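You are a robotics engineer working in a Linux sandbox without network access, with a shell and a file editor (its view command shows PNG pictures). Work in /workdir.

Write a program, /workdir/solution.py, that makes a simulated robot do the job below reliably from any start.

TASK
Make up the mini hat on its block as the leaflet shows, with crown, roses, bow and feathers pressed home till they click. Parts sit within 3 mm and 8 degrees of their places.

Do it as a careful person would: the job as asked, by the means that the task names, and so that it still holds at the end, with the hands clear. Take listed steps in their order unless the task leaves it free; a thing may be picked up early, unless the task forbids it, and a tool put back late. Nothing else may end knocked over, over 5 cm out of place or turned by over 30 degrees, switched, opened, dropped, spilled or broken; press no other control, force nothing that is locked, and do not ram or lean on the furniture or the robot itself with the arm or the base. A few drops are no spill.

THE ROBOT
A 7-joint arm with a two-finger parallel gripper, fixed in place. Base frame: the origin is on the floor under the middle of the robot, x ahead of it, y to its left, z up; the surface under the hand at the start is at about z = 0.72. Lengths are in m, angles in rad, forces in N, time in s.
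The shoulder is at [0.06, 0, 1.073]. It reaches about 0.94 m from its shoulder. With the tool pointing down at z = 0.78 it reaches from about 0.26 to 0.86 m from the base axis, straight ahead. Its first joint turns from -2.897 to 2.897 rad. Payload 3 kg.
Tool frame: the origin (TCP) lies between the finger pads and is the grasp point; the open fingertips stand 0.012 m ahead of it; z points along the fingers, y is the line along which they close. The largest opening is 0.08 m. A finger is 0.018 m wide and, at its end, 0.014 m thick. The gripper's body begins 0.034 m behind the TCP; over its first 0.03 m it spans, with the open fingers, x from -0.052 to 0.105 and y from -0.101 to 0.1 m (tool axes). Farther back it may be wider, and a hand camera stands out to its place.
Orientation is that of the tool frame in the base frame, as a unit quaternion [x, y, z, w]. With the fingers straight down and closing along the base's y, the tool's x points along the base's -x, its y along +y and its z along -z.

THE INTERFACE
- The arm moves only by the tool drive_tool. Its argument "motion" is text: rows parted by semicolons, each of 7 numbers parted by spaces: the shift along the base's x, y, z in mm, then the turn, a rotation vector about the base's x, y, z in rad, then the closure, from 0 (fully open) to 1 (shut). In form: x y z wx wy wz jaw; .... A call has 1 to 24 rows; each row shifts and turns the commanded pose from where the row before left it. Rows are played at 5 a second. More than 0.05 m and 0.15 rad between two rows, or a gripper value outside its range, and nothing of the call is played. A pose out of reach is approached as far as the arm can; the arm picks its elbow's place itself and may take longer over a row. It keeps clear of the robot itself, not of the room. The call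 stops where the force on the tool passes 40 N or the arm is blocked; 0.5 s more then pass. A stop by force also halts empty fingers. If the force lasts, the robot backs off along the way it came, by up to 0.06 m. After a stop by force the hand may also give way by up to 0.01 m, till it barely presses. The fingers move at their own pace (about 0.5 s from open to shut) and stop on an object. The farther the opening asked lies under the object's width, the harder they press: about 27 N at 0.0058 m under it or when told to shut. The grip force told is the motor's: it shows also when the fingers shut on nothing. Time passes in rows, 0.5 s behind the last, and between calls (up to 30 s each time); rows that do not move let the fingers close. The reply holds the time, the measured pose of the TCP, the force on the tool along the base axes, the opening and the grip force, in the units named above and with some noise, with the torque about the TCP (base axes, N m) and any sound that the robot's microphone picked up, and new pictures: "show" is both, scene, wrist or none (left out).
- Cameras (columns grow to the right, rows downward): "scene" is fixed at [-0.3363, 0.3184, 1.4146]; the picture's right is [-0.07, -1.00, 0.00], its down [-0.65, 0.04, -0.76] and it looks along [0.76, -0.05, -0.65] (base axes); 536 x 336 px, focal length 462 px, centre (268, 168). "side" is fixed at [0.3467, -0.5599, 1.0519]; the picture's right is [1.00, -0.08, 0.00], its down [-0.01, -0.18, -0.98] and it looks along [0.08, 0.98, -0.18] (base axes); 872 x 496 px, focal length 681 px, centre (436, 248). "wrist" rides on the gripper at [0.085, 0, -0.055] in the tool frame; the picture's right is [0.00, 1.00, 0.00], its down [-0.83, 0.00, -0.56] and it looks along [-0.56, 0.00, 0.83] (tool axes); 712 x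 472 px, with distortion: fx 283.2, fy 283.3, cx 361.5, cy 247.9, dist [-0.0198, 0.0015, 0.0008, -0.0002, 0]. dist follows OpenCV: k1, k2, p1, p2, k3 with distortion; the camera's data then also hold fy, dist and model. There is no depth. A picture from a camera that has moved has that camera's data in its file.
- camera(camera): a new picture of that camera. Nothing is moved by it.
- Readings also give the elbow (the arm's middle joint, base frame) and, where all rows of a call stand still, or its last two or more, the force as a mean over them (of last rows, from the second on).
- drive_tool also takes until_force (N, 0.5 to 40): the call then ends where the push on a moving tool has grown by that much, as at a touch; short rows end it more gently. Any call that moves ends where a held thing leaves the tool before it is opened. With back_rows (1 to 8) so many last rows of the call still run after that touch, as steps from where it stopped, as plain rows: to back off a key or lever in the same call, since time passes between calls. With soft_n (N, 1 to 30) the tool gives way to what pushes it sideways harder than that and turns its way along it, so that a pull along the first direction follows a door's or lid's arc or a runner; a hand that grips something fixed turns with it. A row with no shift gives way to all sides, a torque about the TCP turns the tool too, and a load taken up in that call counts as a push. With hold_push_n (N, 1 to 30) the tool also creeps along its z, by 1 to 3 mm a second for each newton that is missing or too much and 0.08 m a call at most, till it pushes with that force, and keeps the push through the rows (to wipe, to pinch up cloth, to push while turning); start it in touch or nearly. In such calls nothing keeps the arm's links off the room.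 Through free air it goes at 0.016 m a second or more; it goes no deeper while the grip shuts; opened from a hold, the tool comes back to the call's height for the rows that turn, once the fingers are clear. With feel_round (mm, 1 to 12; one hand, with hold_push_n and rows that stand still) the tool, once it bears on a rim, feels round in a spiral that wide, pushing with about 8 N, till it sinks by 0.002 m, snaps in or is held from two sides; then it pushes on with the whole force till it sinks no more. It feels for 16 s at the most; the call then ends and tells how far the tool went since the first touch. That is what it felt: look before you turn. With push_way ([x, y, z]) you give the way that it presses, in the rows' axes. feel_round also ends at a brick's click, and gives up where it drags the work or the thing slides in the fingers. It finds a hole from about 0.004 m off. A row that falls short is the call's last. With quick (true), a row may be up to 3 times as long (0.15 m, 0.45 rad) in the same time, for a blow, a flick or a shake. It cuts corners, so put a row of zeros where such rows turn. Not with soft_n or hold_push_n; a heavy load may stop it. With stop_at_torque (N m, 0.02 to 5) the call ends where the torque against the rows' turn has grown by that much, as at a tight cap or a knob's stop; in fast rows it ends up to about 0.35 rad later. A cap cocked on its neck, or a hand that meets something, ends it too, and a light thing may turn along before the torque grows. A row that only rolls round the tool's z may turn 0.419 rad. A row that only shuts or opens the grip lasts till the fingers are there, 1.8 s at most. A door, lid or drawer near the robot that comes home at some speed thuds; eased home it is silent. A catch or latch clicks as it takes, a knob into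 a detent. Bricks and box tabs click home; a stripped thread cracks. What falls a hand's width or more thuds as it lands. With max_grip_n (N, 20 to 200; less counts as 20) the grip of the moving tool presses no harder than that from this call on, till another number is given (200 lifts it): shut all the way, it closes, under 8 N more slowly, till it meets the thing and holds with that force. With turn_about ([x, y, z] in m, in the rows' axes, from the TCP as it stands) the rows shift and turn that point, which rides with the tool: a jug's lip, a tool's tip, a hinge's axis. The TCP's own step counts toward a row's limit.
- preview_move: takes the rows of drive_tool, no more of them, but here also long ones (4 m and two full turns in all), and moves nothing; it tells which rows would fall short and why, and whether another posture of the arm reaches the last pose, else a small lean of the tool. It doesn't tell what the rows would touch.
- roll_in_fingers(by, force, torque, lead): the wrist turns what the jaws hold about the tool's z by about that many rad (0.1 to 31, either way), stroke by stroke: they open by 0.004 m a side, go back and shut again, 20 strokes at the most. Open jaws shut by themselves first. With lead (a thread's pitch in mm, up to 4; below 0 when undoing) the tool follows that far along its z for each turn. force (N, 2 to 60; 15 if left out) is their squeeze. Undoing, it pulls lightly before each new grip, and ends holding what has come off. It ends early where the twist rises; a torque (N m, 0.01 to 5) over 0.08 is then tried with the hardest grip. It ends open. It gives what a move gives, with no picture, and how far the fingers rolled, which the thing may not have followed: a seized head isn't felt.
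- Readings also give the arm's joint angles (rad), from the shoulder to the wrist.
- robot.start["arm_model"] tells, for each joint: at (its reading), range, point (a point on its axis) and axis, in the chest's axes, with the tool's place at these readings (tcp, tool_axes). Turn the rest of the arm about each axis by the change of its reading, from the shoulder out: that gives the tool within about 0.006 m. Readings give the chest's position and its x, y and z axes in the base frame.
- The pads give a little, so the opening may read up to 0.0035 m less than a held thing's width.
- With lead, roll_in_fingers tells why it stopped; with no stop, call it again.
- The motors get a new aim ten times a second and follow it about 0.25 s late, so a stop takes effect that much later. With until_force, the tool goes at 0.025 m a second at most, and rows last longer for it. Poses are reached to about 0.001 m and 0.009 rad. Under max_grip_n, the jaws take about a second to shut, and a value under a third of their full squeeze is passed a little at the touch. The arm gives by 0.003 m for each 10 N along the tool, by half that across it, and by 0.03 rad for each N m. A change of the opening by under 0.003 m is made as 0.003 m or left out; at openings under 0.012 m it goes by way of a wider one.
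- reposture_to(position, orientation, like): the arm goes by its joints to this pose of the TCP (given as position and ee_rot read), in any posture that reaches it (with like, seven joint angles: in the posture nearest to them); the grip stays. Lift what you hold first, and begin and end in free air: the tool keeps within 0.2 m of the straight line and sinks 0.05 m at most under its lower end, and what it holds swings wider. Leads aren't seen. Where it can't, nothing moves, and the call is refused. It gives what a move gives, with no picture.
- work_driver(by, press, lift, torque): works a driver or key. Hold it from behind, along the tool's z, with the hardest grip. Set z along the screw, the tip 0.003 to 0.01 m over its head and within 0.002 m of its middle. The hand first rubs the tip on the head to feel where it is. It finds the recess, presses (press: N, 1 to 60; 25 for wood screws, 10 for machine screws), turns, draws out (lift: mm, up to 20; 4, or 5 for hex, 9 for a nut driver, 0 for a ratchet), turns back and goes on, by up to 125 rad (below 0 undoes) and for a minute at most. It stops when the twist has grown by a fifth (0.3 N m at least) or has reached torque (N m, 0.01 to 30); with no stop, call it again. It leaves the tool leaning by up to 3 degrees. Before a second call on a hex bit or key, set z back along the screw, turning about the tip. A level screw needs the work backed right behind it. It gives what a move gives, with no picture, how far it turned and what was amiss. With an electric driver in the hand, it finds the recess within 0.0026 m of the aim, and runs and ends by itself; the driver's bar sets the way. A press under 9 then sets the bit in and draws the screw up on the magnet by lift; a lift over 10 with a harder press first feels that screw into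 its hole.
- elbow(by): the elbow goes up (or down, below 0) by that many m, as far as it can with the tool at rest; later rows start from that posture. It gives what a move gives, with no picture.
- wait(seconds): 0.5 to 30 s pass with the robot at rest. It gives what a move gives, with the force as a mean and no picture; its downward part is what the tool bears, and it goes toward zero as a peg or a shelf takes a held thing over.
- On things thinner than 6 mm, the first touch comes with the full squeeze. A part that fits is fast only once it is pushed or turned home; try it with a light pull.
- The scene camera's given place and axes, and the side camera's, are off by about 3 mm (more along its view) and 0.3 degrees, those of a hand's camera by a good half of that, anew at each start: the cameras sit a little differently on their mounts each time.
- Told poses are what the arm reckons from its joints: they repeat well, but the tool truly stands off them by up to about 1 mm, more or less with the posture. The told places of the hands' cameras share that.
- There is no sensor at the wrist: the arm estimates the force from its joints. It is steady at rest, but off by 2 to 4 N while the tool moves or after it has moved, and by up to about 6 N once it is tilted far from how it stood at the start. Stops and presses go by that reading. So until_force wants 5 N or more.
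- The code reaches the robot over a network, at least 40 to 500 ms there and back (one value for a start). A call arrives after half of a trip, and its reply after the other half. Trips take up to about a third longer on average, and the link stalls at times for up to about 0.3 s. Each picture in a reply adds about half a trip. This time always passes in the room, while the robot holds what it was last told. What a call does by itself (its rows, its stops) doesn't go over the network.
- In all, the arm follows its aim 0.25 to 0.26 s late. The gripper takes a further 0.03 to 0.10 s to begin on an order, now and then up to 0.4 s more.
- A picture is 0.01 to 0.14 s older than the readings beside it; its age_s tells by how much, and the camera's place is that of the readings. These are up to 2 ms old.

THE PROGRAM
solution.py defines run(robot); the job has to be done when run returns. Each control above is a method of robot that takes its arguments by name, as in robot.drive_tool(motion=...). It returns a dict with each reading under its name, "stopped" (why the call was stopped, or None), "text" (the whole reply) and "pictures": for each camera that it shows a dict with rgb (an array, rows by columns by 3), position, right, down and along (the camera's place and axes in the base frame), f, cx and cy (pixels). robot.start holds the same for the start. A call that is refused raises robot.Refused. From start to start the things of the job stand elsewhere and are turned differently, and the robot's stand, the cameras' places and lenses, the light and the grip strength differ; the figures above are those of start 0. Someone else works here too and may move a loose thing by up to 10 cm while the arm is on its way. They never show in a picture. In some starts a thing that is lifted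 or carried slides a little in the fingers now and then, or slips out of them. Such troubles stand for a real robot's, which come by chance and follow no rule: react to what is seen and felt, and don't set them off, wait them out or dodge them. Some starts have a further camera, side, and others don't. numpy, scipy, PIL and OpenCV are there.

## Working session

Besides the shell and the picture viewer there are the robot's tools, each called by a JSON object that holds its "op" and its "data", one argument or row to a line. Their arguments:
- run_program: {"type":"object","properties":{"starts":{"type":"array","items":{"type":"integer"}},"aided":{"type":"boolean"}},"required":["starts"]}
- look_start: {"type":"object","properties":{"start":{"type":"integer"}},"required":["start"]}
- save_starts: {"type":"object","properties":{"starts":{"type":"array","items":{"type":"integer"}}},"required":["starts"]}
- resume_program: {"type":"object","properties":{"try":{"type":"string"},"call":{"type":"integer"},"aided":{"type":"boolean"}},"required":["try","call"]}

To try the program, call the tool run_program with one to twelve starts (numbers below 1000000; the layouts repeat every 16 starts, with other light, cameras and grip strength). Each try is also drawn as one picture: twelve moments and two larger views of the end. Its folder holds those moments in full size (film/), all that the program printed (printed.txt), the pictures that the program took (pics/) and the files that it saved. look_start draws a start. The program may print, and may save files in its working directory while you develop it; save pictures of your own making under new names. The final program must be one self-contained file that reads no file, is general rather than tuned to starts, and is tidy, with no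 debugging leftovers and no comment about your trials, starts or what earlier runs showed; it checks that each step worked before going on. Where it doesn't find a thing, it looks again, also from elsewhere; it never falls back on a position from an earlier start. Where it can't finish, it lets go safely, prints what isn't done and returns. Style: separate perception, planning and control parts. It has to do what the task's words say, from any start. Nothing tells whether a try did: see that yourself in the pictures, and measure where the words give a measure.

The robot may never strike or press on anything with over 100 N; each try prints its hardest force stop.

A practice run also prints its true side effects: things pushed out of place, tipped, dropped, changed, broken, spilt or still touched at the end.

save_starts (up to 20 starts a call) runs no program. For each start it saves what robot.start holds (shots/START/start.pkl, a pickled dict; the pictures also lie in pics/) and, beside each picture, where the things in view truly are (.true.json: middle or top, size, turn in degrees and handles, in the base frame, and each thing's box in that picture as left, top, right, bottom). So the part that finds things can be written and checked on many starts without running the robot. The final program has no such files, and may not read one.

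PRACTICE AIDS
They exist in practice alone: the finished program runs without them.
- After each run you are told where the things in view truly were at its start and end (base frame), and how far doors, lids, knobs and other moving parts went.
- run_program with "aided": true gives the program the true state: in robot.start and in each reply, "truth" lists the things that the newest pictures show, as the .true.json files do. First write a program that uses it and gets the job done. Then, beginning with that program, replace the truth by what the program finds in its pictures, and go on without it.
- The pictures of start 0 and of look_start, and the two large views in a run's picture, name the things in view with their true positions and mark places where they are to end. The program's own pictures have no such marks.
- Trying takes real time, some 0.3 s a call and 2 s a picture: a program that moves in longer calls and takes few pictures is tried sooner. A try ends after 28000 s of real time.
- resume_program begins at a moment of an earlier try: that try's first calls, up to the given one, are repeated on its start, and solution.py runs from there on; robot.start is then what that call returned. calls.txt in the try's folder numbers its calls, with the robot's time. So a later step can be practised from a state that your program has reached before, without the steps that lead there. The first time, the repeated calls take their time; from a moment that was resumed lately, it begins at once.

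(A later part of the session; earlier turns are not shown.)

```bash
cd /workdir && cat src/30_fit.py src/40_search.py
```

```text
# ======================================================================================
# Perception: fitting a part's outline to pictures
# ======================================================================================

@dataclass
class Fit:
    pose: np.ndarray
    support: float = 0.0    # share of the outline that lies on edges
    colour: float = 0.0     # how well the colours within the outline agree
    seen: int = 0           # outline points in sight

    def merit(self):
        return self.support * np.sqrt(self.colour) * min(1, self.seen / 25)


def spread(x=0.0, y=0.0, z=0.0, about_x=0.0, about_y=0.0, about_z=0.0):
    """How far a pose may be off, from mm and degrees."""
    return np.array([x * MM, y * MM, z * MM, about_x * DEG, about_y * DEG, about_z * DEG])


def trace(points, pixels):
    """Evenly spaced points of a closed line, and its outward normals in the picture."""
    sides = np.roll(pixels, -1, axis=0) - pixels
    ends = np.cumsum(np.linalg.norm(sides, axis=1))
    count = int(np.clip(ends[-1] / 3, 8, 90))
    at = (np.arange(count) + 0.5) * ends[-1] / count
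    index = np.minimum(np.searchsorted(ends, at), len(ends) - 1)
    back = ((ends[index] - at) / np.maximum(np.linalg.norm(sides[index], axis=1), 1e-9))[:, None]
    clockwise = np.sign(np.sum(pixels[:, 0] * sides[:, 1] - pixels[:, 1] * sides[:, 0]))
    return (points[index] * back + points[(index + 1) % len(points)] * (1 - back),
            unit(sides[index, ::-1] * (1, -1)) * clockwise)


def outline(part, frame, view, others=()):
    """Visible outline of a part: points in the base frame, normals and colours ('' for rings)."""
    eye = apply(inverse(frame), view.camera[:3, 3])
    lines = []
    for piece in part.pieces:
        pixels = view.project(apply(frame, piece.corners))
        rim = cv2.convexHull(pixels.astype(np.float32), returnPoints=False)[:, 0]
        lines.append((*trace(piece.corners[rim], pixels[rim]), piece.colour))
    for ring in part.rings:
        points = circle(*ring, 96) * MM
        if eye[2] > points[0, 2]:
            lines.append((*trace(points, view.project(apply(frame, points))), ''))
    points = apply(frame, np.vstack([line[0] for line in lines]))
    normals = np.vstack([line[1] for line in lines])
    colours = np.concatenate([[line[2]] * len(line[0]) for line in lines])

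    rates = view.pixel_rates(points, normals)
    beside = points + (colours != '')[:, None] * rates / np.maximum(np.sum(rates ** 2, 1, keepdims=True), 1)
    beside = apply(inverse(frame), beside)
    front = 1 - 0.7 * MM / np.linalg.norm(beside - eye, axis=1)
    shown = sample(view.free(), view.project(points)[None])[0] > 0.99
    for piece in part.pieces:
        entry = piece.entry(eye, beside)
        shown &= (entry > front) & (np.isinf(entry) | (colours != piece.colour))
    for other, other_frame in others:
        eye, ends = apply(inverse(other_frame), view.camera[:3, 3]), apply(inverse(other_frame), points)
        if np.linalg.norm(np.cross(unit(ends - eye), other.middle - eye), axis=1).min() < other.radius + MM:
            for piece in other.pieces:
                shown &= piece.entry(eye, ends, 0.5 * MM) > front - 0.005
    return points[shown], normals[shown], colours[shown]


def colour_profiles(view, pixels, normals, colours, steps):
    """Likeness to the outline's colour just inside and just outside of each step."""
    inside, outside = np.ones((2, len(pixels), len(steps)))
    for colour in set(colours) - {'', 'any'}:
        rows = colours == colour
        for result, offset in ((inside, -1.5), (outside, 2.5)):
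            line = pixels[rows, None] + normals[rows, None] * (steps + offset)[:, None]
            result[rows] = view.likeness(colour, line)
    return inside, outside


def fit(part, start, views, doubt, others=(), axes=np.eye(3), pivot=None):
    """The pose near start at which the part's outline best matches the views.

    doubt is the spread of the shifts along and the turns about the given axes through the pivot.
    """
    pivot = part.middle if pivot is None else pivot
    frame, gone, result = start, np.zeros(6), Fit(start)
    for reach in (None, 3, 2, 1.5):
        centre = apply(frame, pivot)
        lines = [(view, *outline(part, frame, view, others)) for view in views]
        lines = [line for line in lines if len(line[1]) > 2]
        if not lines:
            return Fit(start)
        rates = []
        for view, points, normals, _ in lines:
            shifts = view.pixel_rates(points, normals)
            rates.append(np.c_[shifts @ axes, np.cross(points - centre, shifts) @ axes])
        rates = np.vstack(rates)
        wide = reach or int(np.clip(2.5 * np.linalg.norm(rates * doubt, axis=1).mean() + 3, 4, 45))
        profiles = []
        for view, points, normals, colours in lines:
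            pixels = view.project(points)
            steps, change, clear = edge_profiles(view, pixels, normals, wide)
            profiles.append([np.linalg.norm(change, axis=2) * (clear > 0.5),
                             *colour_profiles(view, pixels, normals, colours, steps)])
        strength, inside, outside = np.concatenate(profiles, axis=1)
        if reach is None:
            evidence = strength / (strength + 0.08) * (0.25 + inside * (1 - 0.6 * outside))
            move = best_guess(steps, evidence, rates, doubt)
        else:
            offsets, peaks = nearest_edges(steps, strength * (0.5 + 0.5 * inside), reach)
            move = robust_step(rates, offsets, peaks, doubt, gone)
            on_edge = np.exp(-0.5 * ((rates @ move - offsets) / 0.8) ** 2) * peaks ** 2 / (peaks ** 2 + 0.025 ** 2)
            coloured = ~np.isin(np.concatenate([line[3] for line in lines]), ('', 'any'))
            result = Fit(start, on_edge.mean(), np.sum(inside[coloured, len(steps) // 2 - 1]) / max(coloured.sum(), 1),
                         len(rates))
        gone = gone + move
        frame = pose(centre + axes @ move[:3], turn(axes @ move[3:])) @ pose(-centre) @ frame
    result.pose = frame
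    return result


# ======================================================================================
# Perception: finding the parts, and whatever else stands about
# ======================================================================================

CELL = 3 * MM
HUNCH, FAIR, SURE = 0.2, 0.36, 0.52     # merits of a fit: worth a look, enough where a part is expected, enough anywhere


def resting(part, lean, yaw, place, floor=TABLE_Z):
    """Pose of a part that lies on a level floor, with its first piece over the place."""
    axes = turn(UP * yaw) @ turn(np.array(part.rest_axis) * lean * DEG)
    position = np.array([*place[:2], 0]) - axes @ part.pieces[0].middle
    position[2] = floor - (part.corners @ axes[2]).min()
    return pose(position, axes)


def likeness_at(views, colour, points, others=()):
    """Likeness of a table of points to a colour, in the views where nothing hides them; nearer views count more."""
    total, weight = 0.0, 1.0
    for view in views:
        pixels = view.project(points)
        share = sample(view.uncovered(others), pixels) / np.linalg.norm(points - view.camera[:3, 3], axis=-1) ** 4
        total, weight = total + share * view.likeness(colour, pixels), weight + share
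    return (total / weight).astype(np.float32)


def response(likeness, part, frame):
    """For each cell, by how much the likeness within the part's plan exceeds that on its brightest side."""
    half = int(part.radius / CELL) + 18
    plan = np.zeros((2 * half + 1,) * 2, np.uint8)
    for piece in part.pieces:
        if piece.colour == part.pieces[0].colour:
            cells = (apply(frame, piece.corners)[:, :2] / CELL + half).round().astype(np.int32)
            cv2.fillConvexPoly(plan, cv2.convexHull(cells), 1)
    border = cv2.dilate(plan, cv2.getStructuringElement(cv2.MORPH_ELLIPSE, (11, 11))) - cv2.dilate(plan, np.ones((3, 3)))
    smear = max(np.ptp(apply(frame, part.pieces[0].corners)[:, 2]) - 0.018, MM) / 2.5
    sides = np.floor(np.arctan2(*(np.indices(plan.shape) - half)) / (60 * DEG)) % 6
    inside, *outside = (cv2.filter2D(likeness, -1, cv2.GaussianBlur(area / area.sum(), (0, 0), smear / CELL))
                        for area in [plan] + [border * (sides == side) for side in range(6)])
    return inside - 0.4 * (np.max(outside, 0) + np.mean(outside, 0))


def yaws_of(part, lean, step=15 * DEG):
    """The turns about the vertical that tell apart the poses of a part with that lean."""
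    period = part.period if lean % 180 == 0 else 2 * np.pi
    return np.arange(0, max(period - 1e-6, 1e-6), step)


def likely_poses(part, lean, views, others, centre, radius, floor, vacant):
    """The poses at which the views show most of the part's colour in the part's shape."""
    frames = [resting(part, lean, yaw, (0, 0), floor) for yaw in yaws_of(part, lean, (6 if part is RACK else 45) * DEG)]
    ticks = np.arange(-radius - part.radius, radius + part.radius, CELL)
    height = apply(frames[0], part.pieces[0].middle)[2]
    points = np.stack(np.meshgrid(centre[0] + ticks, centre[1] + ticks, height), -1)[:, :, 0]
    likeness = likeness_at(views, part.pieces[0].colour, points, others)
    likeness = cv2.morphologyEx(likeness, cv2.MORPH_CLOSE, np.ones((int(0.15 * part.radius / CELL) * 2 + 1,) * 2))
    responses = np.array([response(likeness, part, frame) for frame in frames])
    best = responses.max(0)
    peaks = np.argwhere((best == cv2.dilate(best, np.ones((11, 11)))) & (best > 0.1))
    peaks = sorted((at for at in map(tuple, peaks) if vacant(points[at])), key=lambda at: -best[at])
    return [shifted(frames[responses[:, at[0], at[1]].argmax()], points[at] * (1, 1, 0))
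            for at in peaks[:6] if best[at] > 0.4 * best[peaks[0]]]


def best_views(part, frame, views, others, count=3):
    """The views that show most of the part's outline."""
    def worth(view):
        return len(outline(part, frame, view, others)[0]) / np.linalg.norm(view.camera[:3, 3] - frame[:3, 3])
    return sorted(views, key=worth, reverse=True)[:count]


def best_of(part, starts, views, others, shift):
    """The best fit from rough poses that may be off by shift mm, at any turn about the vertical."""
    def level_fit(start, seen_in, shift, about):
        about *= len(yaws_of(part, round(tilt_of(start) / DEG))) > 1
        return fit(part, start, seen_in, spread(shift, shift, about_z=about), others, pivot=pivot)

    pivot, close, best = part.pieces[0].middle, min(shift, 1.5), Fit(np.eye(4))
    for start in starts:
        seen_in = best_views(part, start, views, others)
        rough = level_fit(start, seen_in, shift, 4).pose
        centre = apply(rough, pivot)
        turned = max((level_fit(upright(centre, yaw) @ pose(-centre) @ rough, seen_in, close, 7)
                      for yaw in yaws_of(part, round(tilt_of(rough) / DEG))), key=Fit.merit)
        for doubt in (close, max(close, shift / 2)):
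            found = level_fit(turned.pose, seen_in, doubt, 3)
            found.support *= min(1, found.seen / 60)
            best = max(best, found, key=Fit.merit)
        if best.merit() > SURE + 0.15:
            break
    return best


def matched_points(left, right):
    """Points in space that two views from side by side agree on."""
    base = right.camera[:3, 3] - left.camera[:3, 3]
    down = unit(np.cross(left.camera[:3, 2] + right.camera[:3, 2], base))
    focal, (columns, rows) = left.focal[0], np.meshgrid(np.arange(-430, 430), np.arange(-240, 240))
    rays = np.dstack([columns / focal, rows / focal, np.ones(rows.shape)]) @ [unit(base), down, np.cross(unit(base), down)]
    images, free = [], []
    for view in (left, right):
        pixels = view.project(view.camera[:3, 3] + rays).astype(np.float32)
        images.append(cv2.remap(cv2.GaussianBlur(view.rgb, (0, 0), 0.8), pixels, None, cv2.INTER_LINEAR,
                                borderMode=cv2.BORDER_REPLICATE))
        free.append(cv2.erode(sample(view.free(), pixels), np.ones((11, 11))) > 0.5)
    matcher = cv2.StereoSGBM_create(0, 160, 5, P1=600, P2=2400, disp12MaxDiff=1, uniquenessRatio=15,
                                    speckleWindowSize=60, speckleRange=1)
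    disparity = matcher.compute(*images) / 16
    texture = cv2.blur(np.abs(cv2.Sobel(images[0].mean(2), -1, 1, 0)) / 8, (3, 3))
    row, column = np.nonzero((disparity > 10) & free[0] & (texture > 2))
    disparity = disparity[row, column]
    points = left.camera[:3, 3] + rays[row, column] * (focal * np.linalg.norm(base) / disparity)[:, None]
    return points[free[1][row, np.maximum(column - disparity.round().astype(int), 0)]]


def raised_points(views):
    """Points over the table on which at least two pairs of neighbouring views agree."""
    clouds = []
    for left, right in zip(views, views[1:]):
        if left.camera[:3, 2] @ right.camera[:3, 2] > np.cos(20 * DEG):
            points = matched_points(left, right)
            clouds.append(thinned(points[abs(points[:, 2] - TABLE_Z - 0.17) < 0.158], 3 * MM))
    points = np.vstack([np.zeros((0, 3)), *clouds])
    votes = sum(cKDTree(cloud).query(points, distance_upper_bound=8 * MM)[0] < 1 for cloud in clouds)
    return points[votes >= 2]


def flattened(points):
    """The points, with those about the largest sloping plane (the leaflet) moved onto it."""
    tall, best = points[points[:, 2] > TABLE_Z + 0.05], []
    for first, second, third in np.random.default_rng(0).choice(tall, (300, 3)) if len(tall) else ():
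        normal = unit(np.cross(second - first, third - first))
        if 0.3 < abs(normal[2]) < 0.9:
            best = max(best, tall[abs((tall - first) @ normal) < 4 * MM], key=len)
    if len(best) < 300:
        return points
    normal = np.linalg.svd(best - best.mean(0), full_matrices=False)[2][2]
    level, off = unit(np.cross(normal, UP)), (points - best.mean(0)) @ normal
    low, high = np.percentile(best @ level, (1, 99))
    onto = (abs(off) < 0.025) & (points @ level > low - 0.02) & (points @ level < high + 0.02)
    points = points - np.outer(off * onto, normal)
    return points[points[:, 2] > TABLE_Z]


def clutter_of(points, known):
    """The points that belong to no known thing, smoothed, with the gaps in their surface closed."""
    points = points[cKDTree(known).query(points, distance_upper_bound=0.02)[0] > 1]
    points = points[cKDTree(points[points[:, 2] > TABLE_Z + 0.028]).query(points)[0] < 0.02]
    points = flattened(points)
    groups = cKDTree(points).query_ball_point(thinned(points, 5 * MM), 0.012)
    points = thinned(np.array([points[group].mean(0) for group in groups if len(group) >= 8]).reshape(-1, 3), 5 * MM)
    points = points[cKDTree(points).query_ball_point(points, 0.02, return_length=True) >= 6]
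    cell, half = 8 * MM, 160
    heights = np.zeros((2 * half + 1,) * 2, np.float32)
    np.maximum.at(heights, tuple((points[:, :2] / cell).round().astype(int).clip(-half, half).T + half), points[:, 2])
    closed = cv2.morphologyEx(heights, cv2.MORPH_CLOSE, np.ones((5, 5)))
    gaps = (closed > 0) & (heights == 0)
    return np.vstack([points, np.c_[(np.argwhere(gaps) - half) * cell, closed[gaps] - cell]])


def held_pose(part, in_hand, handle, view):
    """Pose of a held part in the tool frame; it counts as having slid down only if that fits clearly better."""
    def fitted(sunk, doubt, axes):
        return fit(part, shifted(start, -UP * sunk), [view], doubt, (), axes, handle.middle)

    start, closing = view.tool @ in_hand, view.tool[:3, 1]
    level = unit(np.cross(closing, UP))
    downhill = np.c_[level, closing, np.cross(level, closing)]
    plainness = np.linalg.norm(np.cross(UP, unit(apply(start, handle.middle) - view.camera[:3, 3])))
    best = fitted(0, spread(0.8, 0.4, 0.4, 0.5, 0.7, 3 if part is PIN else 1), view.tool[:3, :3])
    for sunk in np.arange(0, part.corners[:, 2].max() - handle.middle[2] + 0.014, 0.007):
        if sunk == 0 or best.merit() < SURE:
            slid = fitted(sunk, spread(0.6, 0.4, 3 * plainness ** 2 + 0.3, 2, 8, 3), downhill)
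            if slid.merit() > max(best.merit() + 0.15, SURE * (sunk > 0)):
                best = slid
    return inverse(view.tool) @ best.pose


class World:
    """Where the things are, as far as the pictures have told."""

    def __init__(self):
        self.poses = {}
        self.seated = []                    # the parts that are on the hat
        self.raised = np.zeros((0, 3))      # points over the table, of known things and others
        self.clutter = np.zeros((0, 3))
        self.on_table = []                  # points known to lie on the table
        self.hunches = {}                   # places of doubtful finds

    def others(self, part):
        return [(other, frame) for other, frame in self.poses.items() if other is not part]

    def skins(self, without=None):
        return np.vstack([np.zeros((1, 3))] + [apply(frame, part.skin) for part, frame in self.others(without)])

    def note(self, part, frame):
        """Takes a new pose over; the hat moves as a whole, and the rack with what stands in it."""
        if part in self.poses and (part in (BLOCK, RACK) or part in self.seated):
            change = frame @ inverse(self.poses[part])
            for other in [p for p in TRIMMINGS if self.in_rack(p)] if part is RACK else [BLOCK, *self.seated]:
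                self.poses[other] = change @ self.poses[other]
        self.poses[part] = frame

    def holes(self):
        return apply(self.poses[RACK], np.array(RACK_HOLES) * MM) if RACK in self.poses else np.zeros((0, 3))

    def in_rack(self, part):
        return part in self.poses and np.any(np.linalg.norm(self.holes() - self.poses[part][:3, 3], axis=1) < 0.01)

    def map_table(self, views, centre):
        """Starts afresh with the large things that lie on the table, and with whatever else stands there."""
        self.poses = {part: self.poses[part] for part in [BLOCK, *self.seated] if self.seated}
        self.clutter, self.hunches = np.zeros((0, 3)), {}
        self.add((RACK, BLOCK, BRIM, CROWN, BAND), views, centre)
        self.on_table += [point for part, frame in self.poses.items() for point in apply(frame, part.corners)]
        self.raised = raised_points(views)
        self.clutter = clutter_of(self.raised, self.skins())

    def add_small_parts(self, views, centre):
        self.add(FEATHERS, views, centre)
        for feather in filter(self.in_rack, FEATHERS):
            # Only the feathers show which way round the rack stands.
            if self.poses[feather][:3, 0] @ self.poses[RACK][:3, 0] < 0:
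                self.poses[RACK] = self.poses[RACK] @ upright((0, 0, 0), np.pi)
        self.add(TRIMMINGS, views, centre)
        self.clutter = clutter_of(self.raised, self.skins())
        self.add([PIN], views, centre)

    def add(self, parts, views, centre):
        for part in parts:
            if part not in self.poses:
                found = self.search(part, views, centre, 0.55)
                if found.merit() > FAIR:
                    self.poses[part] = found.pose
                if HUNCH < found.merit() < SURE and not self.in_rack(part):
                    self.hunches[part] = apply(found.pose, part.middle)

    def find_hat(self, views, centre):
        """Looks for the brim on its block, with all that sits on it."""
        back = inverse(self.poses[BRIM])
        hat = Part('hat', [Piece(piece.colour, apply(back @ self.poses[part], piece.corners) / MM)
                           for part in self.seated for piece in part.pieces], BRIM.rings, period=2 * np.pi)
        others = [(part, frame) for part, frame in self.others(BLOCK) if part not in self.seated]
        starts = likely_poses(hat, 0, views, others, centre, 0.2, self.poses[BRIM][2, 3], lambda point: True)
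        found = best_of(hat, starts, views, others, 10)
        if found.merit() > FAIR:
            self.note(BRIM, found.pose)
        return found.merit() > FAIR

    def find_again(self, part, views, centre):
        if self.seated and part in (BLOCK, *self.seated):
            return self.find_hat(views, centre)
        if part in TRIMMINGS and RACK in self.poses and np.linalg.norm(self.poses[RACK][:3, 3] - centre) < 0.15:
            if not self.confirm(RACK, views):
                self.find_again(RACK, views, centre)
        found = self.search(part, views, centre, 0.2)
        expected = np.vstack([self.holes(), self.poses.get(part, np.eye(4))[:3, 3]])
        if found.merit() < (FAIR if np.linalg.norm(expected - found.pose[:3, 3], axis=1).min() < 0.015 else SURE):
            if found.merit() > FAIR:
                self.hunches[part] = apply(found.pose, part.middle)
            return False
        self.note(part, found.pose)
        return True

    def search(self, part, views, centre, radius):
        """Looks for a loose part in the holes of the rack and on the table round centre."""
        others = self.others(part)
        taken = cKDTree(np.vstack([self.skins(part), self.clutter])[:, :2])

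        def vacant(point):
            return taken.query(point[:2])[0] > 5 * MM and 0.26 < np.linalg.norm((point - SHOULDER)[:2]) < 0.95

        found = self.search_rack(part, views) if part in TRIMMINGS else Fit(np.eye(4))
        for lean in part.rests:
            if found.merit() < SURE:
                starts = likely_poses(part, lean, views, others, centre, radius, TABLE_Z, vacant)
                found = max(found, best_of(part, starts, views, others, max(6, 160 * part.radius)), key=Fit.merit)
        return found

    def search_rack(self, part, views):
        piece, others = part.pieces[0], self.others(part)
        starts = [upright(hole, yaw_of(self.poses[RACK])) for hole in self.holes()
                  if all(np.linalg.norm(hole - frame[:3, 3]) > 0.01 for _, frame in others)]
        core = 0.6 * piece.corners + 0.4 * piece.middle
        starts.sort(key=lambda start: -likeness_at(views, piece.colour, apply(start, core)[None]).mean())
        return best_of(part, starts[:2], views, others, 1.5)

    def sighted(self, part, start, views, shift, rise):
        """The pose of a part that should be within some mm of start; None if the views don't bear that out."""
        about = 3 * (len(yaws_of(part, round(tilt_of(start) / DEG))) > 1)
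        found = Fit(start)
        for wider in (1, 3):
            if found.merit() < SURE:
                doubt = spread(shift * wider, shift * wider, rise, about_z=about * wider ** 0.5)
                other = fit(part, start, views, doubt, self.others(part), pivot=part.pieces[0].middle)
                found = other if other.merit() > found.merit() + 0.05 else found
        # Close up, shade and gloss spoil the colours of small parts; plain parts have to show a clear outline.
        support, colour = (0.39, 0.45) if part is BRIM else (0.39, 0.15) if part in (PIN, *TRIMMINGS) else (0.49, 0.3)
        return found.pose if found.support * min(1, found.seen / 25) > support and found.colour > colour else None

    def confirm(self, part, views):
        """Brings a pose up to date from close views; False if the part isn't about there."""
        # In the shallow view onto the seated crown, an error of height would pass for a large one of place.
        found = self.sighted(part, self.poses[part], views, 2, 1.5 if part is CROWN and part in self.seated else 0.4)
        if found is not None:
            self.note(part, found)
        return found is not None

    def confirm_seated(self, part, views):
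        """Whether a part that was let go at its seat now sits there."""
        base, seat = seat_of(part)
        seat = self.poses[base] @ seat
        found = self.sighted(part, shifted(self.poses[part], UP * (seat - self.poses[part])[2, 3]), views, 0.8, 3)
        off = np.full(3, np.inf) if found is None else (found - seat)[:3, 3]
        if abs(off[2]) < 3 * MM and np.linalg.norm(off) < 0.012:
            # The large parts show where the block has been pushed to.
            pushed = off * (1, 1, 0) * (part in (BRIM, CROWN, BAND))
            self.note(base, shifted(self.poses[base], pushed))
            self.poses[part] = shifted(found, pushed - off)
            self.seated.append(part)
        return part in self.seated
```

```bash
cd /workdir && cat src/50_plan.py src/60_control.py
```

```text
# ======================================================================================
# Planning
# ======================================================================================

HOVER = 0.05    # height over a grasp at which the hand stops to look
REACH = 0.718   # from the shoulder to the wrist
SURVEY_Z = 1.06


def survey_stations(middle, start):
    """Tool poses on two arcs about the shoulder: out looking down, and back looking outward."""
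    angles = bearing(middle) + np.linspace(-39, 39, 7) * DEG
    if bearing(start[:3, 3]) > bearing(middle):
        angles = angles[::-1]
    return [pose(SHOULDER * (1, 1, 0) + heading(angle) * radius + UP * SURVEY_Z,
                 tool_axes(angle, heading(angle - np.pi / 2) * lean * DEG))
            for radius, lean, arc in ((0.45, 0, angles), (0.52, 28, angles[::-1])) for angle in arc]


def search_places(middle):
    """Places all over the work area, the nearest to its middle first."""
    places = [SHOULDER * (1, 1, 0) + heading(bearing(middle) + angle * DEG) * radius + UP * TABLE_Z
              for radius, step in ((0.36, 30), (0.56, 22), (0.76, 15)) for angle in np.arange(-45, 46, step)]
    return sorted(places, key=lambda place: np.linalg.norm(place - middle))


def blind_spots(world, views):
    """Places on the table beside the known things, those first that the views have shown worst."""
    things, ticks = world.others(None), np.arange(-1, 1, 0.01)
    grid = np.stack(np.meshgrid(ticks, ticks, TABLE_Z + 7 * MM), -1)[:, :, 0]
    shown = sum(sample(view.uncovered(things), view.project(grid))
                / np.linalg.norm(grid - view.camera[:3, 3], axis=-1) ** 2 for view in views)
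    beside, clear = (cKDTree(points[:, :2]).query(grid[..., :2], distance_upper_bound=0.1)[0]
                     for points in (world.skins(), np.vstack([world.skins(), world.clutter])))
    chosen = (clear > 0.014) & (beside < 0.06) & (np.linalg.norm(grid[..., :2], axis=-1) > 0.25)
    return spaced(grid[chosen][np.argsort(shown[chosen])], 0.1, 5)


def spaced(places, distance, count):
    """The first few places that lie well apart."""
    kept = []
    for place in places:
        if len(kept) < count and all(np.linalg.norm(place - other) > distance for other in kept):
            kept.append(place)
    return kept


def next_probe(tool, misses):
    """The level shift of the tool that is likeliest to bring a tip over its hole, after those that missed."""
    ahead = unit(tool[:3, 0] * (1, 1, 0))
    along, across = np.meshgrid(*[np.arange(-24, 25) * 0.25] * 2)
    shifts = (along[..., None] * ahead + across[..., None] * np.cross(UP, ahead)) * MM
    chance = (1 + (along / 2.2) ** 2 + (across / 1.5) ** 2) ** -3     # the camera judges worst along its view
    for miss in misses:
        chance *= 1 - 0.9 * np.exp(-(np.linalg.norm((shifts - miss)[..., :2], axis=-1) / (1.3 * MM)) ** 4)
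    return shifts.reshape(-1, 3)[np.argmax(cv2.GaussianBlur(chance, (0, 0), 3))]


def seat_goals(part, world):
    """The poses in which a part may be let go at its seat, each with a cost."""
    base, seat = seat_of(part)
    seat = shifted(world.poses[base] @ seat, UP * part.drop)
    if part is BRIM:
        # The brim is turned so that the hand can later lean in from the roses' side with the pin.
        yaws = bearing(seat[:3, 3]) + np.arange(-75, 106, 15) * DEG
        costs = strain(np.array([pose(seat[:3, 3] + UP * 0.1, tool_axes(yaw) @ turn((0, -45 * DEG, 0))) for yaw in yaws]))
        costs = np.minimum(costs - costs.min(), 5)
        return [(upright(seat[:3, 3], yaw - np.pi / 2), cost) for yaw, cost in zip(yaws, costs)]
    spins = np.arange(0, 2 * np.pi - 1e-6, part.period or 15 * DEG)
    return [(seat @ upright((0, 0, 0), spin), 0.7 * (part in ROSES and spin > 0)) for spin in spins]


def strain(tools):
    """How awkward each tool pose is for the arm; inf where it is beyond reach."""
    along = tools[..., :3, 2]
    wrist = tools[..., :3, 3] - 0.207 * along - SHOULDER
    wrist = wrist - 0.088 * unit(wrist - np.sum(wrist * along, -1, keepdims=True) * along)
    stretch, outward = np.linalg.norm(wrist, axis=-1), np.arctan2(wrist[..., 1], wrist[..., 0])
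    slope = (np.arccos(np.clip((stretch ** 2 + 0.0476) / (0.786 * stretch), -1, 1))
             - np.arcsin(wrist[..., 2] / stretch) + 12 * DEG)
    bend = np.arctan2(-along[..., 2], along[..., 0] * np.cos(outward) + along[..., 1] * np.sin(outward)) - slope
    yaw = np.arctan2(-tools[..., 1, 0] - tools[..., 0, 1], tools[..., 1, 1] - tools[..., 0, 0])
    roll = np.abs(wrap(yaw - outward - 0.75))
    tilt = np.arccos(np.clip(-along[..., 2], -1, 1))
    cost = (2 * np.exp((np.minimum(stretch, REACH) - REACH) / 0.015) + 2 * np.exp((0.25 - stretch) / 0.03)
            + 0.5 * (roll / 2.6) ** 6 + (np.minimum(bend + 5 * DEG, 0) / (25 * DEG)) ** 2 + tilt / (30 * DEG))
    return np.where((stretch < REACH) & (stretch > 0.25) & (roll < 2.7) & (tilt < 55 * DEG), cost, np.inf)


def hand_boxes(gap):
    return np.vstack([finger_boxes(gap), BODY_BOXES])


def bounds(points):
    return np.array([[points.min(0), points.max(0)]])


def box_distances(boxes, points):
    """Distance of each point from each box."""
    outside = np.maximum(np.maximum(boxes[:, None, 0] - points, points - boxes[:, None, 1]), 0)
    return np.sqrt(np.einsum('ijk,ijk->ij', outside, outside))


def heights_over_table(boxes, tools):
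    """Height of each box's lowest corner, for each tool pose."""
    upward = tools[..., None, 2, :3]
    return tools[..., None, 2, 3] + np.minimum(boxes[:, 0] * upward, boxes[:, 1] * upward).sum(-1) - TABLE_Z


def tightness(clearances):
    """Cost of the clearances of the hand's boxes; the body wants more room than the fingers."""
    room = np.array([1.5] * 4 + [5] * len(BODY_BOXES)) * MM
    cost = np.sum(0.8 * np.exp(-np.maximum(clearances, 0) / room), -1)
    return np.where(np.all(clearances > 0.3 * room, -1), cost, np.inf)


class Space:
    """The room that the hand has while it handles one part."""

    def __init__(self, world, part=None, banned=()):
        self.world, self.banned, self.costs = world, banned, {}
        tall = thinned(world.clutter[world.clutter[:, 2] > TABLE_Z + 0.23], 0.02)
        walls = [tall + UP * rise for rise in np.arange(0.04, 0.4, 0.04)]
        known = world.skins(part)
        self.points = np.vstack([known, world.clutter, *walls])
        self.margins = np.where(np.arange(len(self.points)) < len(known), 0, 3 * MM)

    def clearances(self, tool, boxes):
        """Distance from each box to the nearest obstacle other than the table, up to 3 cm."""
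        lowest = heights_over_table(boxes, tool).min() + TABLE_Z
        local = apply(inverse(tool), self.points)
        near = ((self.points[:, 2] > lowest - 0.03) & np.all(local > boxes[:, 0].min(0) - 0.03, 1)
                & np.all(local < boxes[:, 1].max(0) + 0.03, 1))
        return (box_distances(boxes, local[near]) - self.margins[near]).min(1, initial=0.03)

    def cost(self, tool, gap):
        """Cost of coming straight down to a pose."""
        if any(near(tool, banned, 0.02, 12 * DEG) for banned in self.banned):
            return np.inf
        key = ((tool.round(4) + 0.0).tobytes(), gap)
        if key not in self.costs:
            boxes = hand_boxes(gap)
            clearances = self.clearances(tool, boxes)
            for rise in np.arange(0.01, HOVER + MM, 0.01):
                if np.isfinite(tightness(clearances)) and clearances.min() < 0.025:
                    clearances = np.minimum(clearances, self.clearances(shifted(tool, UP * rise), boxes))
            self.costs[key] = float(tightness(clearances))
        return self.costs[key]

    def route(self, start, end, boxes):
        """Corners of the lowest clear way from start to end: up, across and down."""
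        def clearance(corners):
            tools = np.array([corners[0], *glide(*corners, 0.025, 0.2)])
            if np.isinf(strain(tools[[0, -1]])).any() and corners[0][2, 3] > lowest:
                return -1.0
            return min(min(self.clearances(tool, boxes).min(), heights_over_table(boxes, tool).min()) for tool in tools)

        lowest, tried = max(start[2, 3], end[2, 3]), []
        for height in lowest + np.arange(0, 0.25, 0.02):
            corners = [shifted(tool, UP * (height - tool[2, 3])) for tool in (start, end)]
            tried.append((clearance(corners), corners))
            if tried[-1][0] > 0.02:
                break
        room, corners = max(tried, key=lambda entry: entry[0])
        if room < 2 * MM:
            raise Trouble('no clear way for the hand')
        return corners

    def hides(self, target, tool):
        """Whether something stands between a point and the camera."""
        way, offsets = (tool @ CAMERA_MOUNT)[:3, 3] - target, self.points - target
        shares = np.clip(offsets @ way / (way @ way), 0, 1)
        return np.linalg.norm(offsets - np.outer(shares, way), axis=1).min() < 8 * MM

    def viewpoints(self, target):
        """Tool poses that aim the camera at a point, one for each side that it can come from; clear views first."""
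        outward, tools = bearing(target), []
        farthest = max(np.linalg.norm((target - SHOULDER)[:2]), 0.6)
        for side in (0, 70, -70, 180, 35, -35, 125):
            for lean, ahead, distance in ((0, 0.07, 0.17), (0, 0, 0.19), (25, 0.03, 0.2), (25, 0.03, 0.28), (35, 0, 0.36)):
                axes = tool_axes(outward + side * DEG, heading(outward - np.pi / 2) * lean * DEG)
                tool = pose(target + axes @ (ahead, 0, -distance), axes)
                if (np.isfinite(strain(tool)) and np.linalg.norm((tool[:3, 3] - SHOULDER)[:2]) <= farthest + MM
                        and tool[2, 3] > TABLE_Z + 0.16 and self.clearances(tool, hand_boxes(0.08)).min() > 0.02):
                    tools.append(tool)
                    break
        return sorted(tools, key=lambda tool: self.hides(target, tool))

    def free_spots(self, radius):
        """Places on the table with room round them, the best first."""
        table = np.array(self.world.on_table)[:, :2]
        grid = np.stack(np.meshgrid(*(np.arange(low, high, 0.01) for low, high in zip(table.min(0), table.max(0)))), -1)
        sides = ConvexHull(table).equations
        grid = grid[np.all(grid @ sides[:, :2].T + sides[:, 2] < 0, -1)]
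        room = cKDTree(self.points[:, :2]).query(grid)[0]
        worth = np.minimum(room, 0.12) - 0.15 * np.abs(np.linalg.norm(grid - SHOULDER[:2], axis=1) - 0.54)
        return spaced(grid[room > radius][np.argsort(-worth[room > radius])], 0.06, 3)


@dataclass
class Transfer:
    """A way to take a part up and to bring it to a goal."""
    handle: Handle
    grip: np.ndarray    # the tool in the part's frame
    goal: np.ndarray
    cost: float


def open_gap(handle):
    """With a skew grip the fingers start wide, and turn the part's shaft aside as they shut."""
    return min(max(handle.width + 14 * MM, 26 * MM * np.tan(abs(handle.skew) * DEG)), 0.08)


def release_gap(handle):
    return max(handle.width + 6 * MM, 14 * MM)


def grips_of(handle):
    """Tool poses in the part's frame that close on a handle, and their costs."""
    if handle.skew:
        square = FINGERS_DOWN @ turn((0, -82 * DEG, 0))
        rolls, pitches, asides = (handle.skew, handle.skew + 180), range(2, 41, 2), (0,)
    else:
        square = FINGERS_DOWN
        rolls, pitches, asides = (0,), (6, 12, 18, 25, 31, 37, 45, 57, 70, 76, 82, 90, 135, 155, 168, 180), (0, -4.5, 4.5)
    spin, roll, pitch, aside, deep = (values.ravel() for values in np.meshgrid(
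        range(0, 360, handle.step), rolls, [0, *pitches, *-np.array(pitches)], asides, (0, 2, 4, 6, 8)))
    grips = np.tile(np.eye(4), (len(spin), 1, 1))
    grips[:, :3, :3] = (turn(np.outer(spin, UP * DEG)) @ square @ turn(np.outer(roll, UP * DEG))
                        @ turn(np.outer(-pitch, (0, DEG, 0))))
    grips[:, :3, 3] = handle.middle - np.einsum('ijk,ik->ij', grips[:, :3, :3], np.c_[aside, 0 * aside, deep] * MM)
    return grips, handle.cost + 0.05 * deep + 0.08 * np.abs(aside) + 4 * (np.abs(pitch) < handle.slant)


def open_cost(tools, gap):
    """Cost of tool poses over the bare table."""
    return strain(tools) + tightness(heights_over_table(hand_boxes(gap), tools) + 0.7 * MM)


def best_goal(space, handle, grip, goals):
    """The cheapest of the goals for a part held with that grip, with its cost."""
    gap, best = release_gap(handle), (None, np.inf)
    tools = np.array([goal @ grip for goal, _ in goals])
    costs = np.array([cost for _, cost in goals]) + open_cost(tools, gap)
    for index in np.argsort(costs):
        if costs[index] < best[1]:
            best = min(best, (goals[index][0], costs[index] + space.cost(tools[index], gap)), key=lambda entry: entry[1])
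    return best


def best_transfer(part, start, goals, space, seating):
    """The cheapest way to bring a part from start to one of the goals; None if there is none."""
    best = Transfer(None, None, None, np.inf)
    for handle in part.handles if goals else ():
        grips, costs = grips_of(handle)
        costs = costs + open_cost(start @ grips, open_gap(handle))
        # To seat a part, the camera has to see the end that goes in first.
        usable = np.isfinite(costs) & ((grips[:, 2, 0] < 0.5) & (handle.skew == 0) | (not seating))
        grips, costs = grips[usable], costs[usable]
        least = costs + np.min([cost + open_cost(goal @ grips, release_gap(handle)) for goal, cost in goals], axis=0)
        for index in np.argsort(least):
            grip, bound = grips[index], least[index] + 0.1
            if bound >= best.cost:
                break
            extra = tightness(box_distances(hand_boxes(open_gap(handle)), apply(inverse(grip), part.skin)).min(1))
            if bound + extra < best.cost:
                extra += space.cost(start @ grip, open_gap(handle))
            if bound + extra < best.cost:
                goal, cost = best_goal(space, handle, grip, goals)
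                best = min(best, Transfer(handle, grip, goal, costs[index] + extra + cost), key=lambda way: way.cost)
    return best if np.isfinite(best.cost) else None


def with_hat_made(world):
    """The world as it will be when only the pin is left."""
    later = copy.copy(world)
    later.poses = dict(world.poses)
    for part in (BRIM, CROWN, BAND, *TRIMMINGS):
        if part not in world.seated:
            goals = seat_goals(part, later)
            transfer = part is BRIM and part in world.poses and best_transfer(part, world.poses[part], goals, Space(later, part), True)
            later.poses[part] = transfer.goal if transfer else min(goals, key=lambda goal: goal[1])[0]
    return later


def pin_gets_shut_in(world):
    """Whether the pin is much easier to take now than it will be beside the finished hat."""
    if PIN not in world.poses or BLOCK not in world.poses:
        return False
    start = world.poses[PIN]
    now, later = (best_transfer(PIN, start, [(start, 0)], Space(state, PIN), False) for state in (world, with_hat_made(world)))
    return bool(now) and (not later or later.cost > now.cost + 1)


def staging_goals(part, world, banned):
    """Poses on the table from which a part can be brought straight to its seat, with the cost of that."""
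    later = with_hat_made(world) if part is PIN else world
    space, seats, goals = Space(later, part, banned), seat_goals(part, later), []
    for spot in Space(world, part).free_spots(part.radius + 0.02):
        for lean in part.rests:
            yaws = yaws_of(part, lean, 30 * DEG)
            for yaw in yaws:
                start = resting(part, lean, yaw, spot)
                onward = best_transfer(part, start, seats, space, True)
                spins = np.arange(0, 360, 15 if len(yaws) == 1 else 360) * DEG
                goals += [(start @ upright((0, 0, 0), spin), onward.cost) for spin in spins if onward]
    return goals


# ======================================================================================
# Control
# ======================================================================================

class Arm:
    """Moves the hand. Each call starts from the measured pose, so that errors don't add up."""

    def __init__(self, robot):
        self.robot, self.reply = robot, robot.start
        self.lens = calibrate(robot.start['pictures']['wrist'], self.gap)
        self.jaw = 0.0
        self.least_gap = 0.0    # under this gap the fingers have lost what they held
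        self.clicked = False

    @property
    def tool(self):
        return pose(self.reply['position'], Rotation.from_quat(self.reply['ee_rot']).as_matrix())

    @property
    def gap(self):
        return self.reply['finger_gap']

    @property
    def holds(self):
        return self.least_gap > 0

    def motion(self, tools):
        rows = [(*(new - old)[:3, 3] / MM, *rotvec(new[:3, :3] @ old[:3, :3].T), self.jaw)
                for old, new in zip([self.tool, *tools], tools[:24])]
        return '; '.join(' '.join(f'{value:.5f}' for value in row) for row in rows)

    def play(self, tools, **options):
        """Drives through the poses; True if the call was stopped."""
        self.reply = self.robot.drive_tool(motion=self.motion(tools), **options)
        self.clicked |= 'snap' in str(self.reply.get('heard'))
        if self.gap < self.least_gap:
            self.least_gap = 0.0
            raise Trouble('it slipped out of the fingers')
        return bool(self.reply['stopped'])

    def reaches(self, corners):
        tools = [tool for leg in zip([self.tool, *corners], corners) for tool in glide(*leg, 0.3, 0.7)]
        try:
            return 'would fall short' not in self.robot.preview_move(motion=self.motion(tools))
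        except self.robot.Refused:
            return False

    def elbow_drift(self):
        """How far the elbow has swung off the line from shoulder to hand, as it does when the hand turns a lot."""
        return self.reply['joint angles'][2]

    def straighten(self):
        """Swings the elbow back in small steps, with the hand at rest."""
        for _ in range(5):
            back = np.clip(self.elbow_drift(), -0.5, 0.5)
            if abs(back) > 0.15:
                like = np.array(self.reply['joint angles']) + (back, 0, -back, 0, 0, 0, 0)
                with suppress(self.robot.Refused):
                    self.reply = self.robot.reposture_to(position=list(self.reply['position']),
                                                         orientation=list(self.reply['ee_rot']), like=like.tolist())

    def move(self, goal, step=0.04):
        """Goes straight to a pose through free air."""
        for _ in range(4):
            if self.play(glide(self.tool, goal, step)):
                raise Trouble('the hand was stopped on its way')
            if near(self.tool, goal, 2 * MM, 1.5 * DEG):
                return
        raise Trouble('a pose is out of reach')

    def lower(self, goal, force, step=2 * MM):
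        """Goes over a pose and slowly down to it; True if it met that force on the way."""
        for _ in range(int((self.tool - goal)[2, 3] / (20 * step)) + 1):
            over = shifted(goal, UP * max((self.tool - goal)[2, 3] - step, 0))
            if self.play(glide(self.tool, over, 4 * MM) + glide(over, goal, step), until_force=force):
                return True
        return False

    def draw_up(self, height):
        """Goes slowly up; False if that takes force."""
        return not self.play(glide(self.tool, shifted(self.tool, UP * height), 2 * MM), until_force=5)

    def work_in(self):
        """Circles under a light push till the held part slips into its place."""
        self.play([self.tool] * 3, hold_push_n=15, feel_round=4, push_way=[0, 0, -1])

    def set_gap(self, gap):
        """Takes effect with the next move."""
        self.jaw, self.least_gap = float(np.clip(1 - gap / 0.08, 0, 1)), 0.0

    def open(self, gap):
        self.set_gap(gap)
        self.play([self.tool] * 2)

    def close(self, width):
        """Shuts the fingers; True if they hold something of that width."""
        self.open(0.0)
        if abs(self.gap - width) < 1.5 * MM + 0.15 * width:
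            self.least_gap = 0.5 * self.gap
        return self.holds

    def view(self):
        self.play([self.tool], show='wrist')
        return View(self.reply['pictures']['wrist'], self.gap, self.lens)
```

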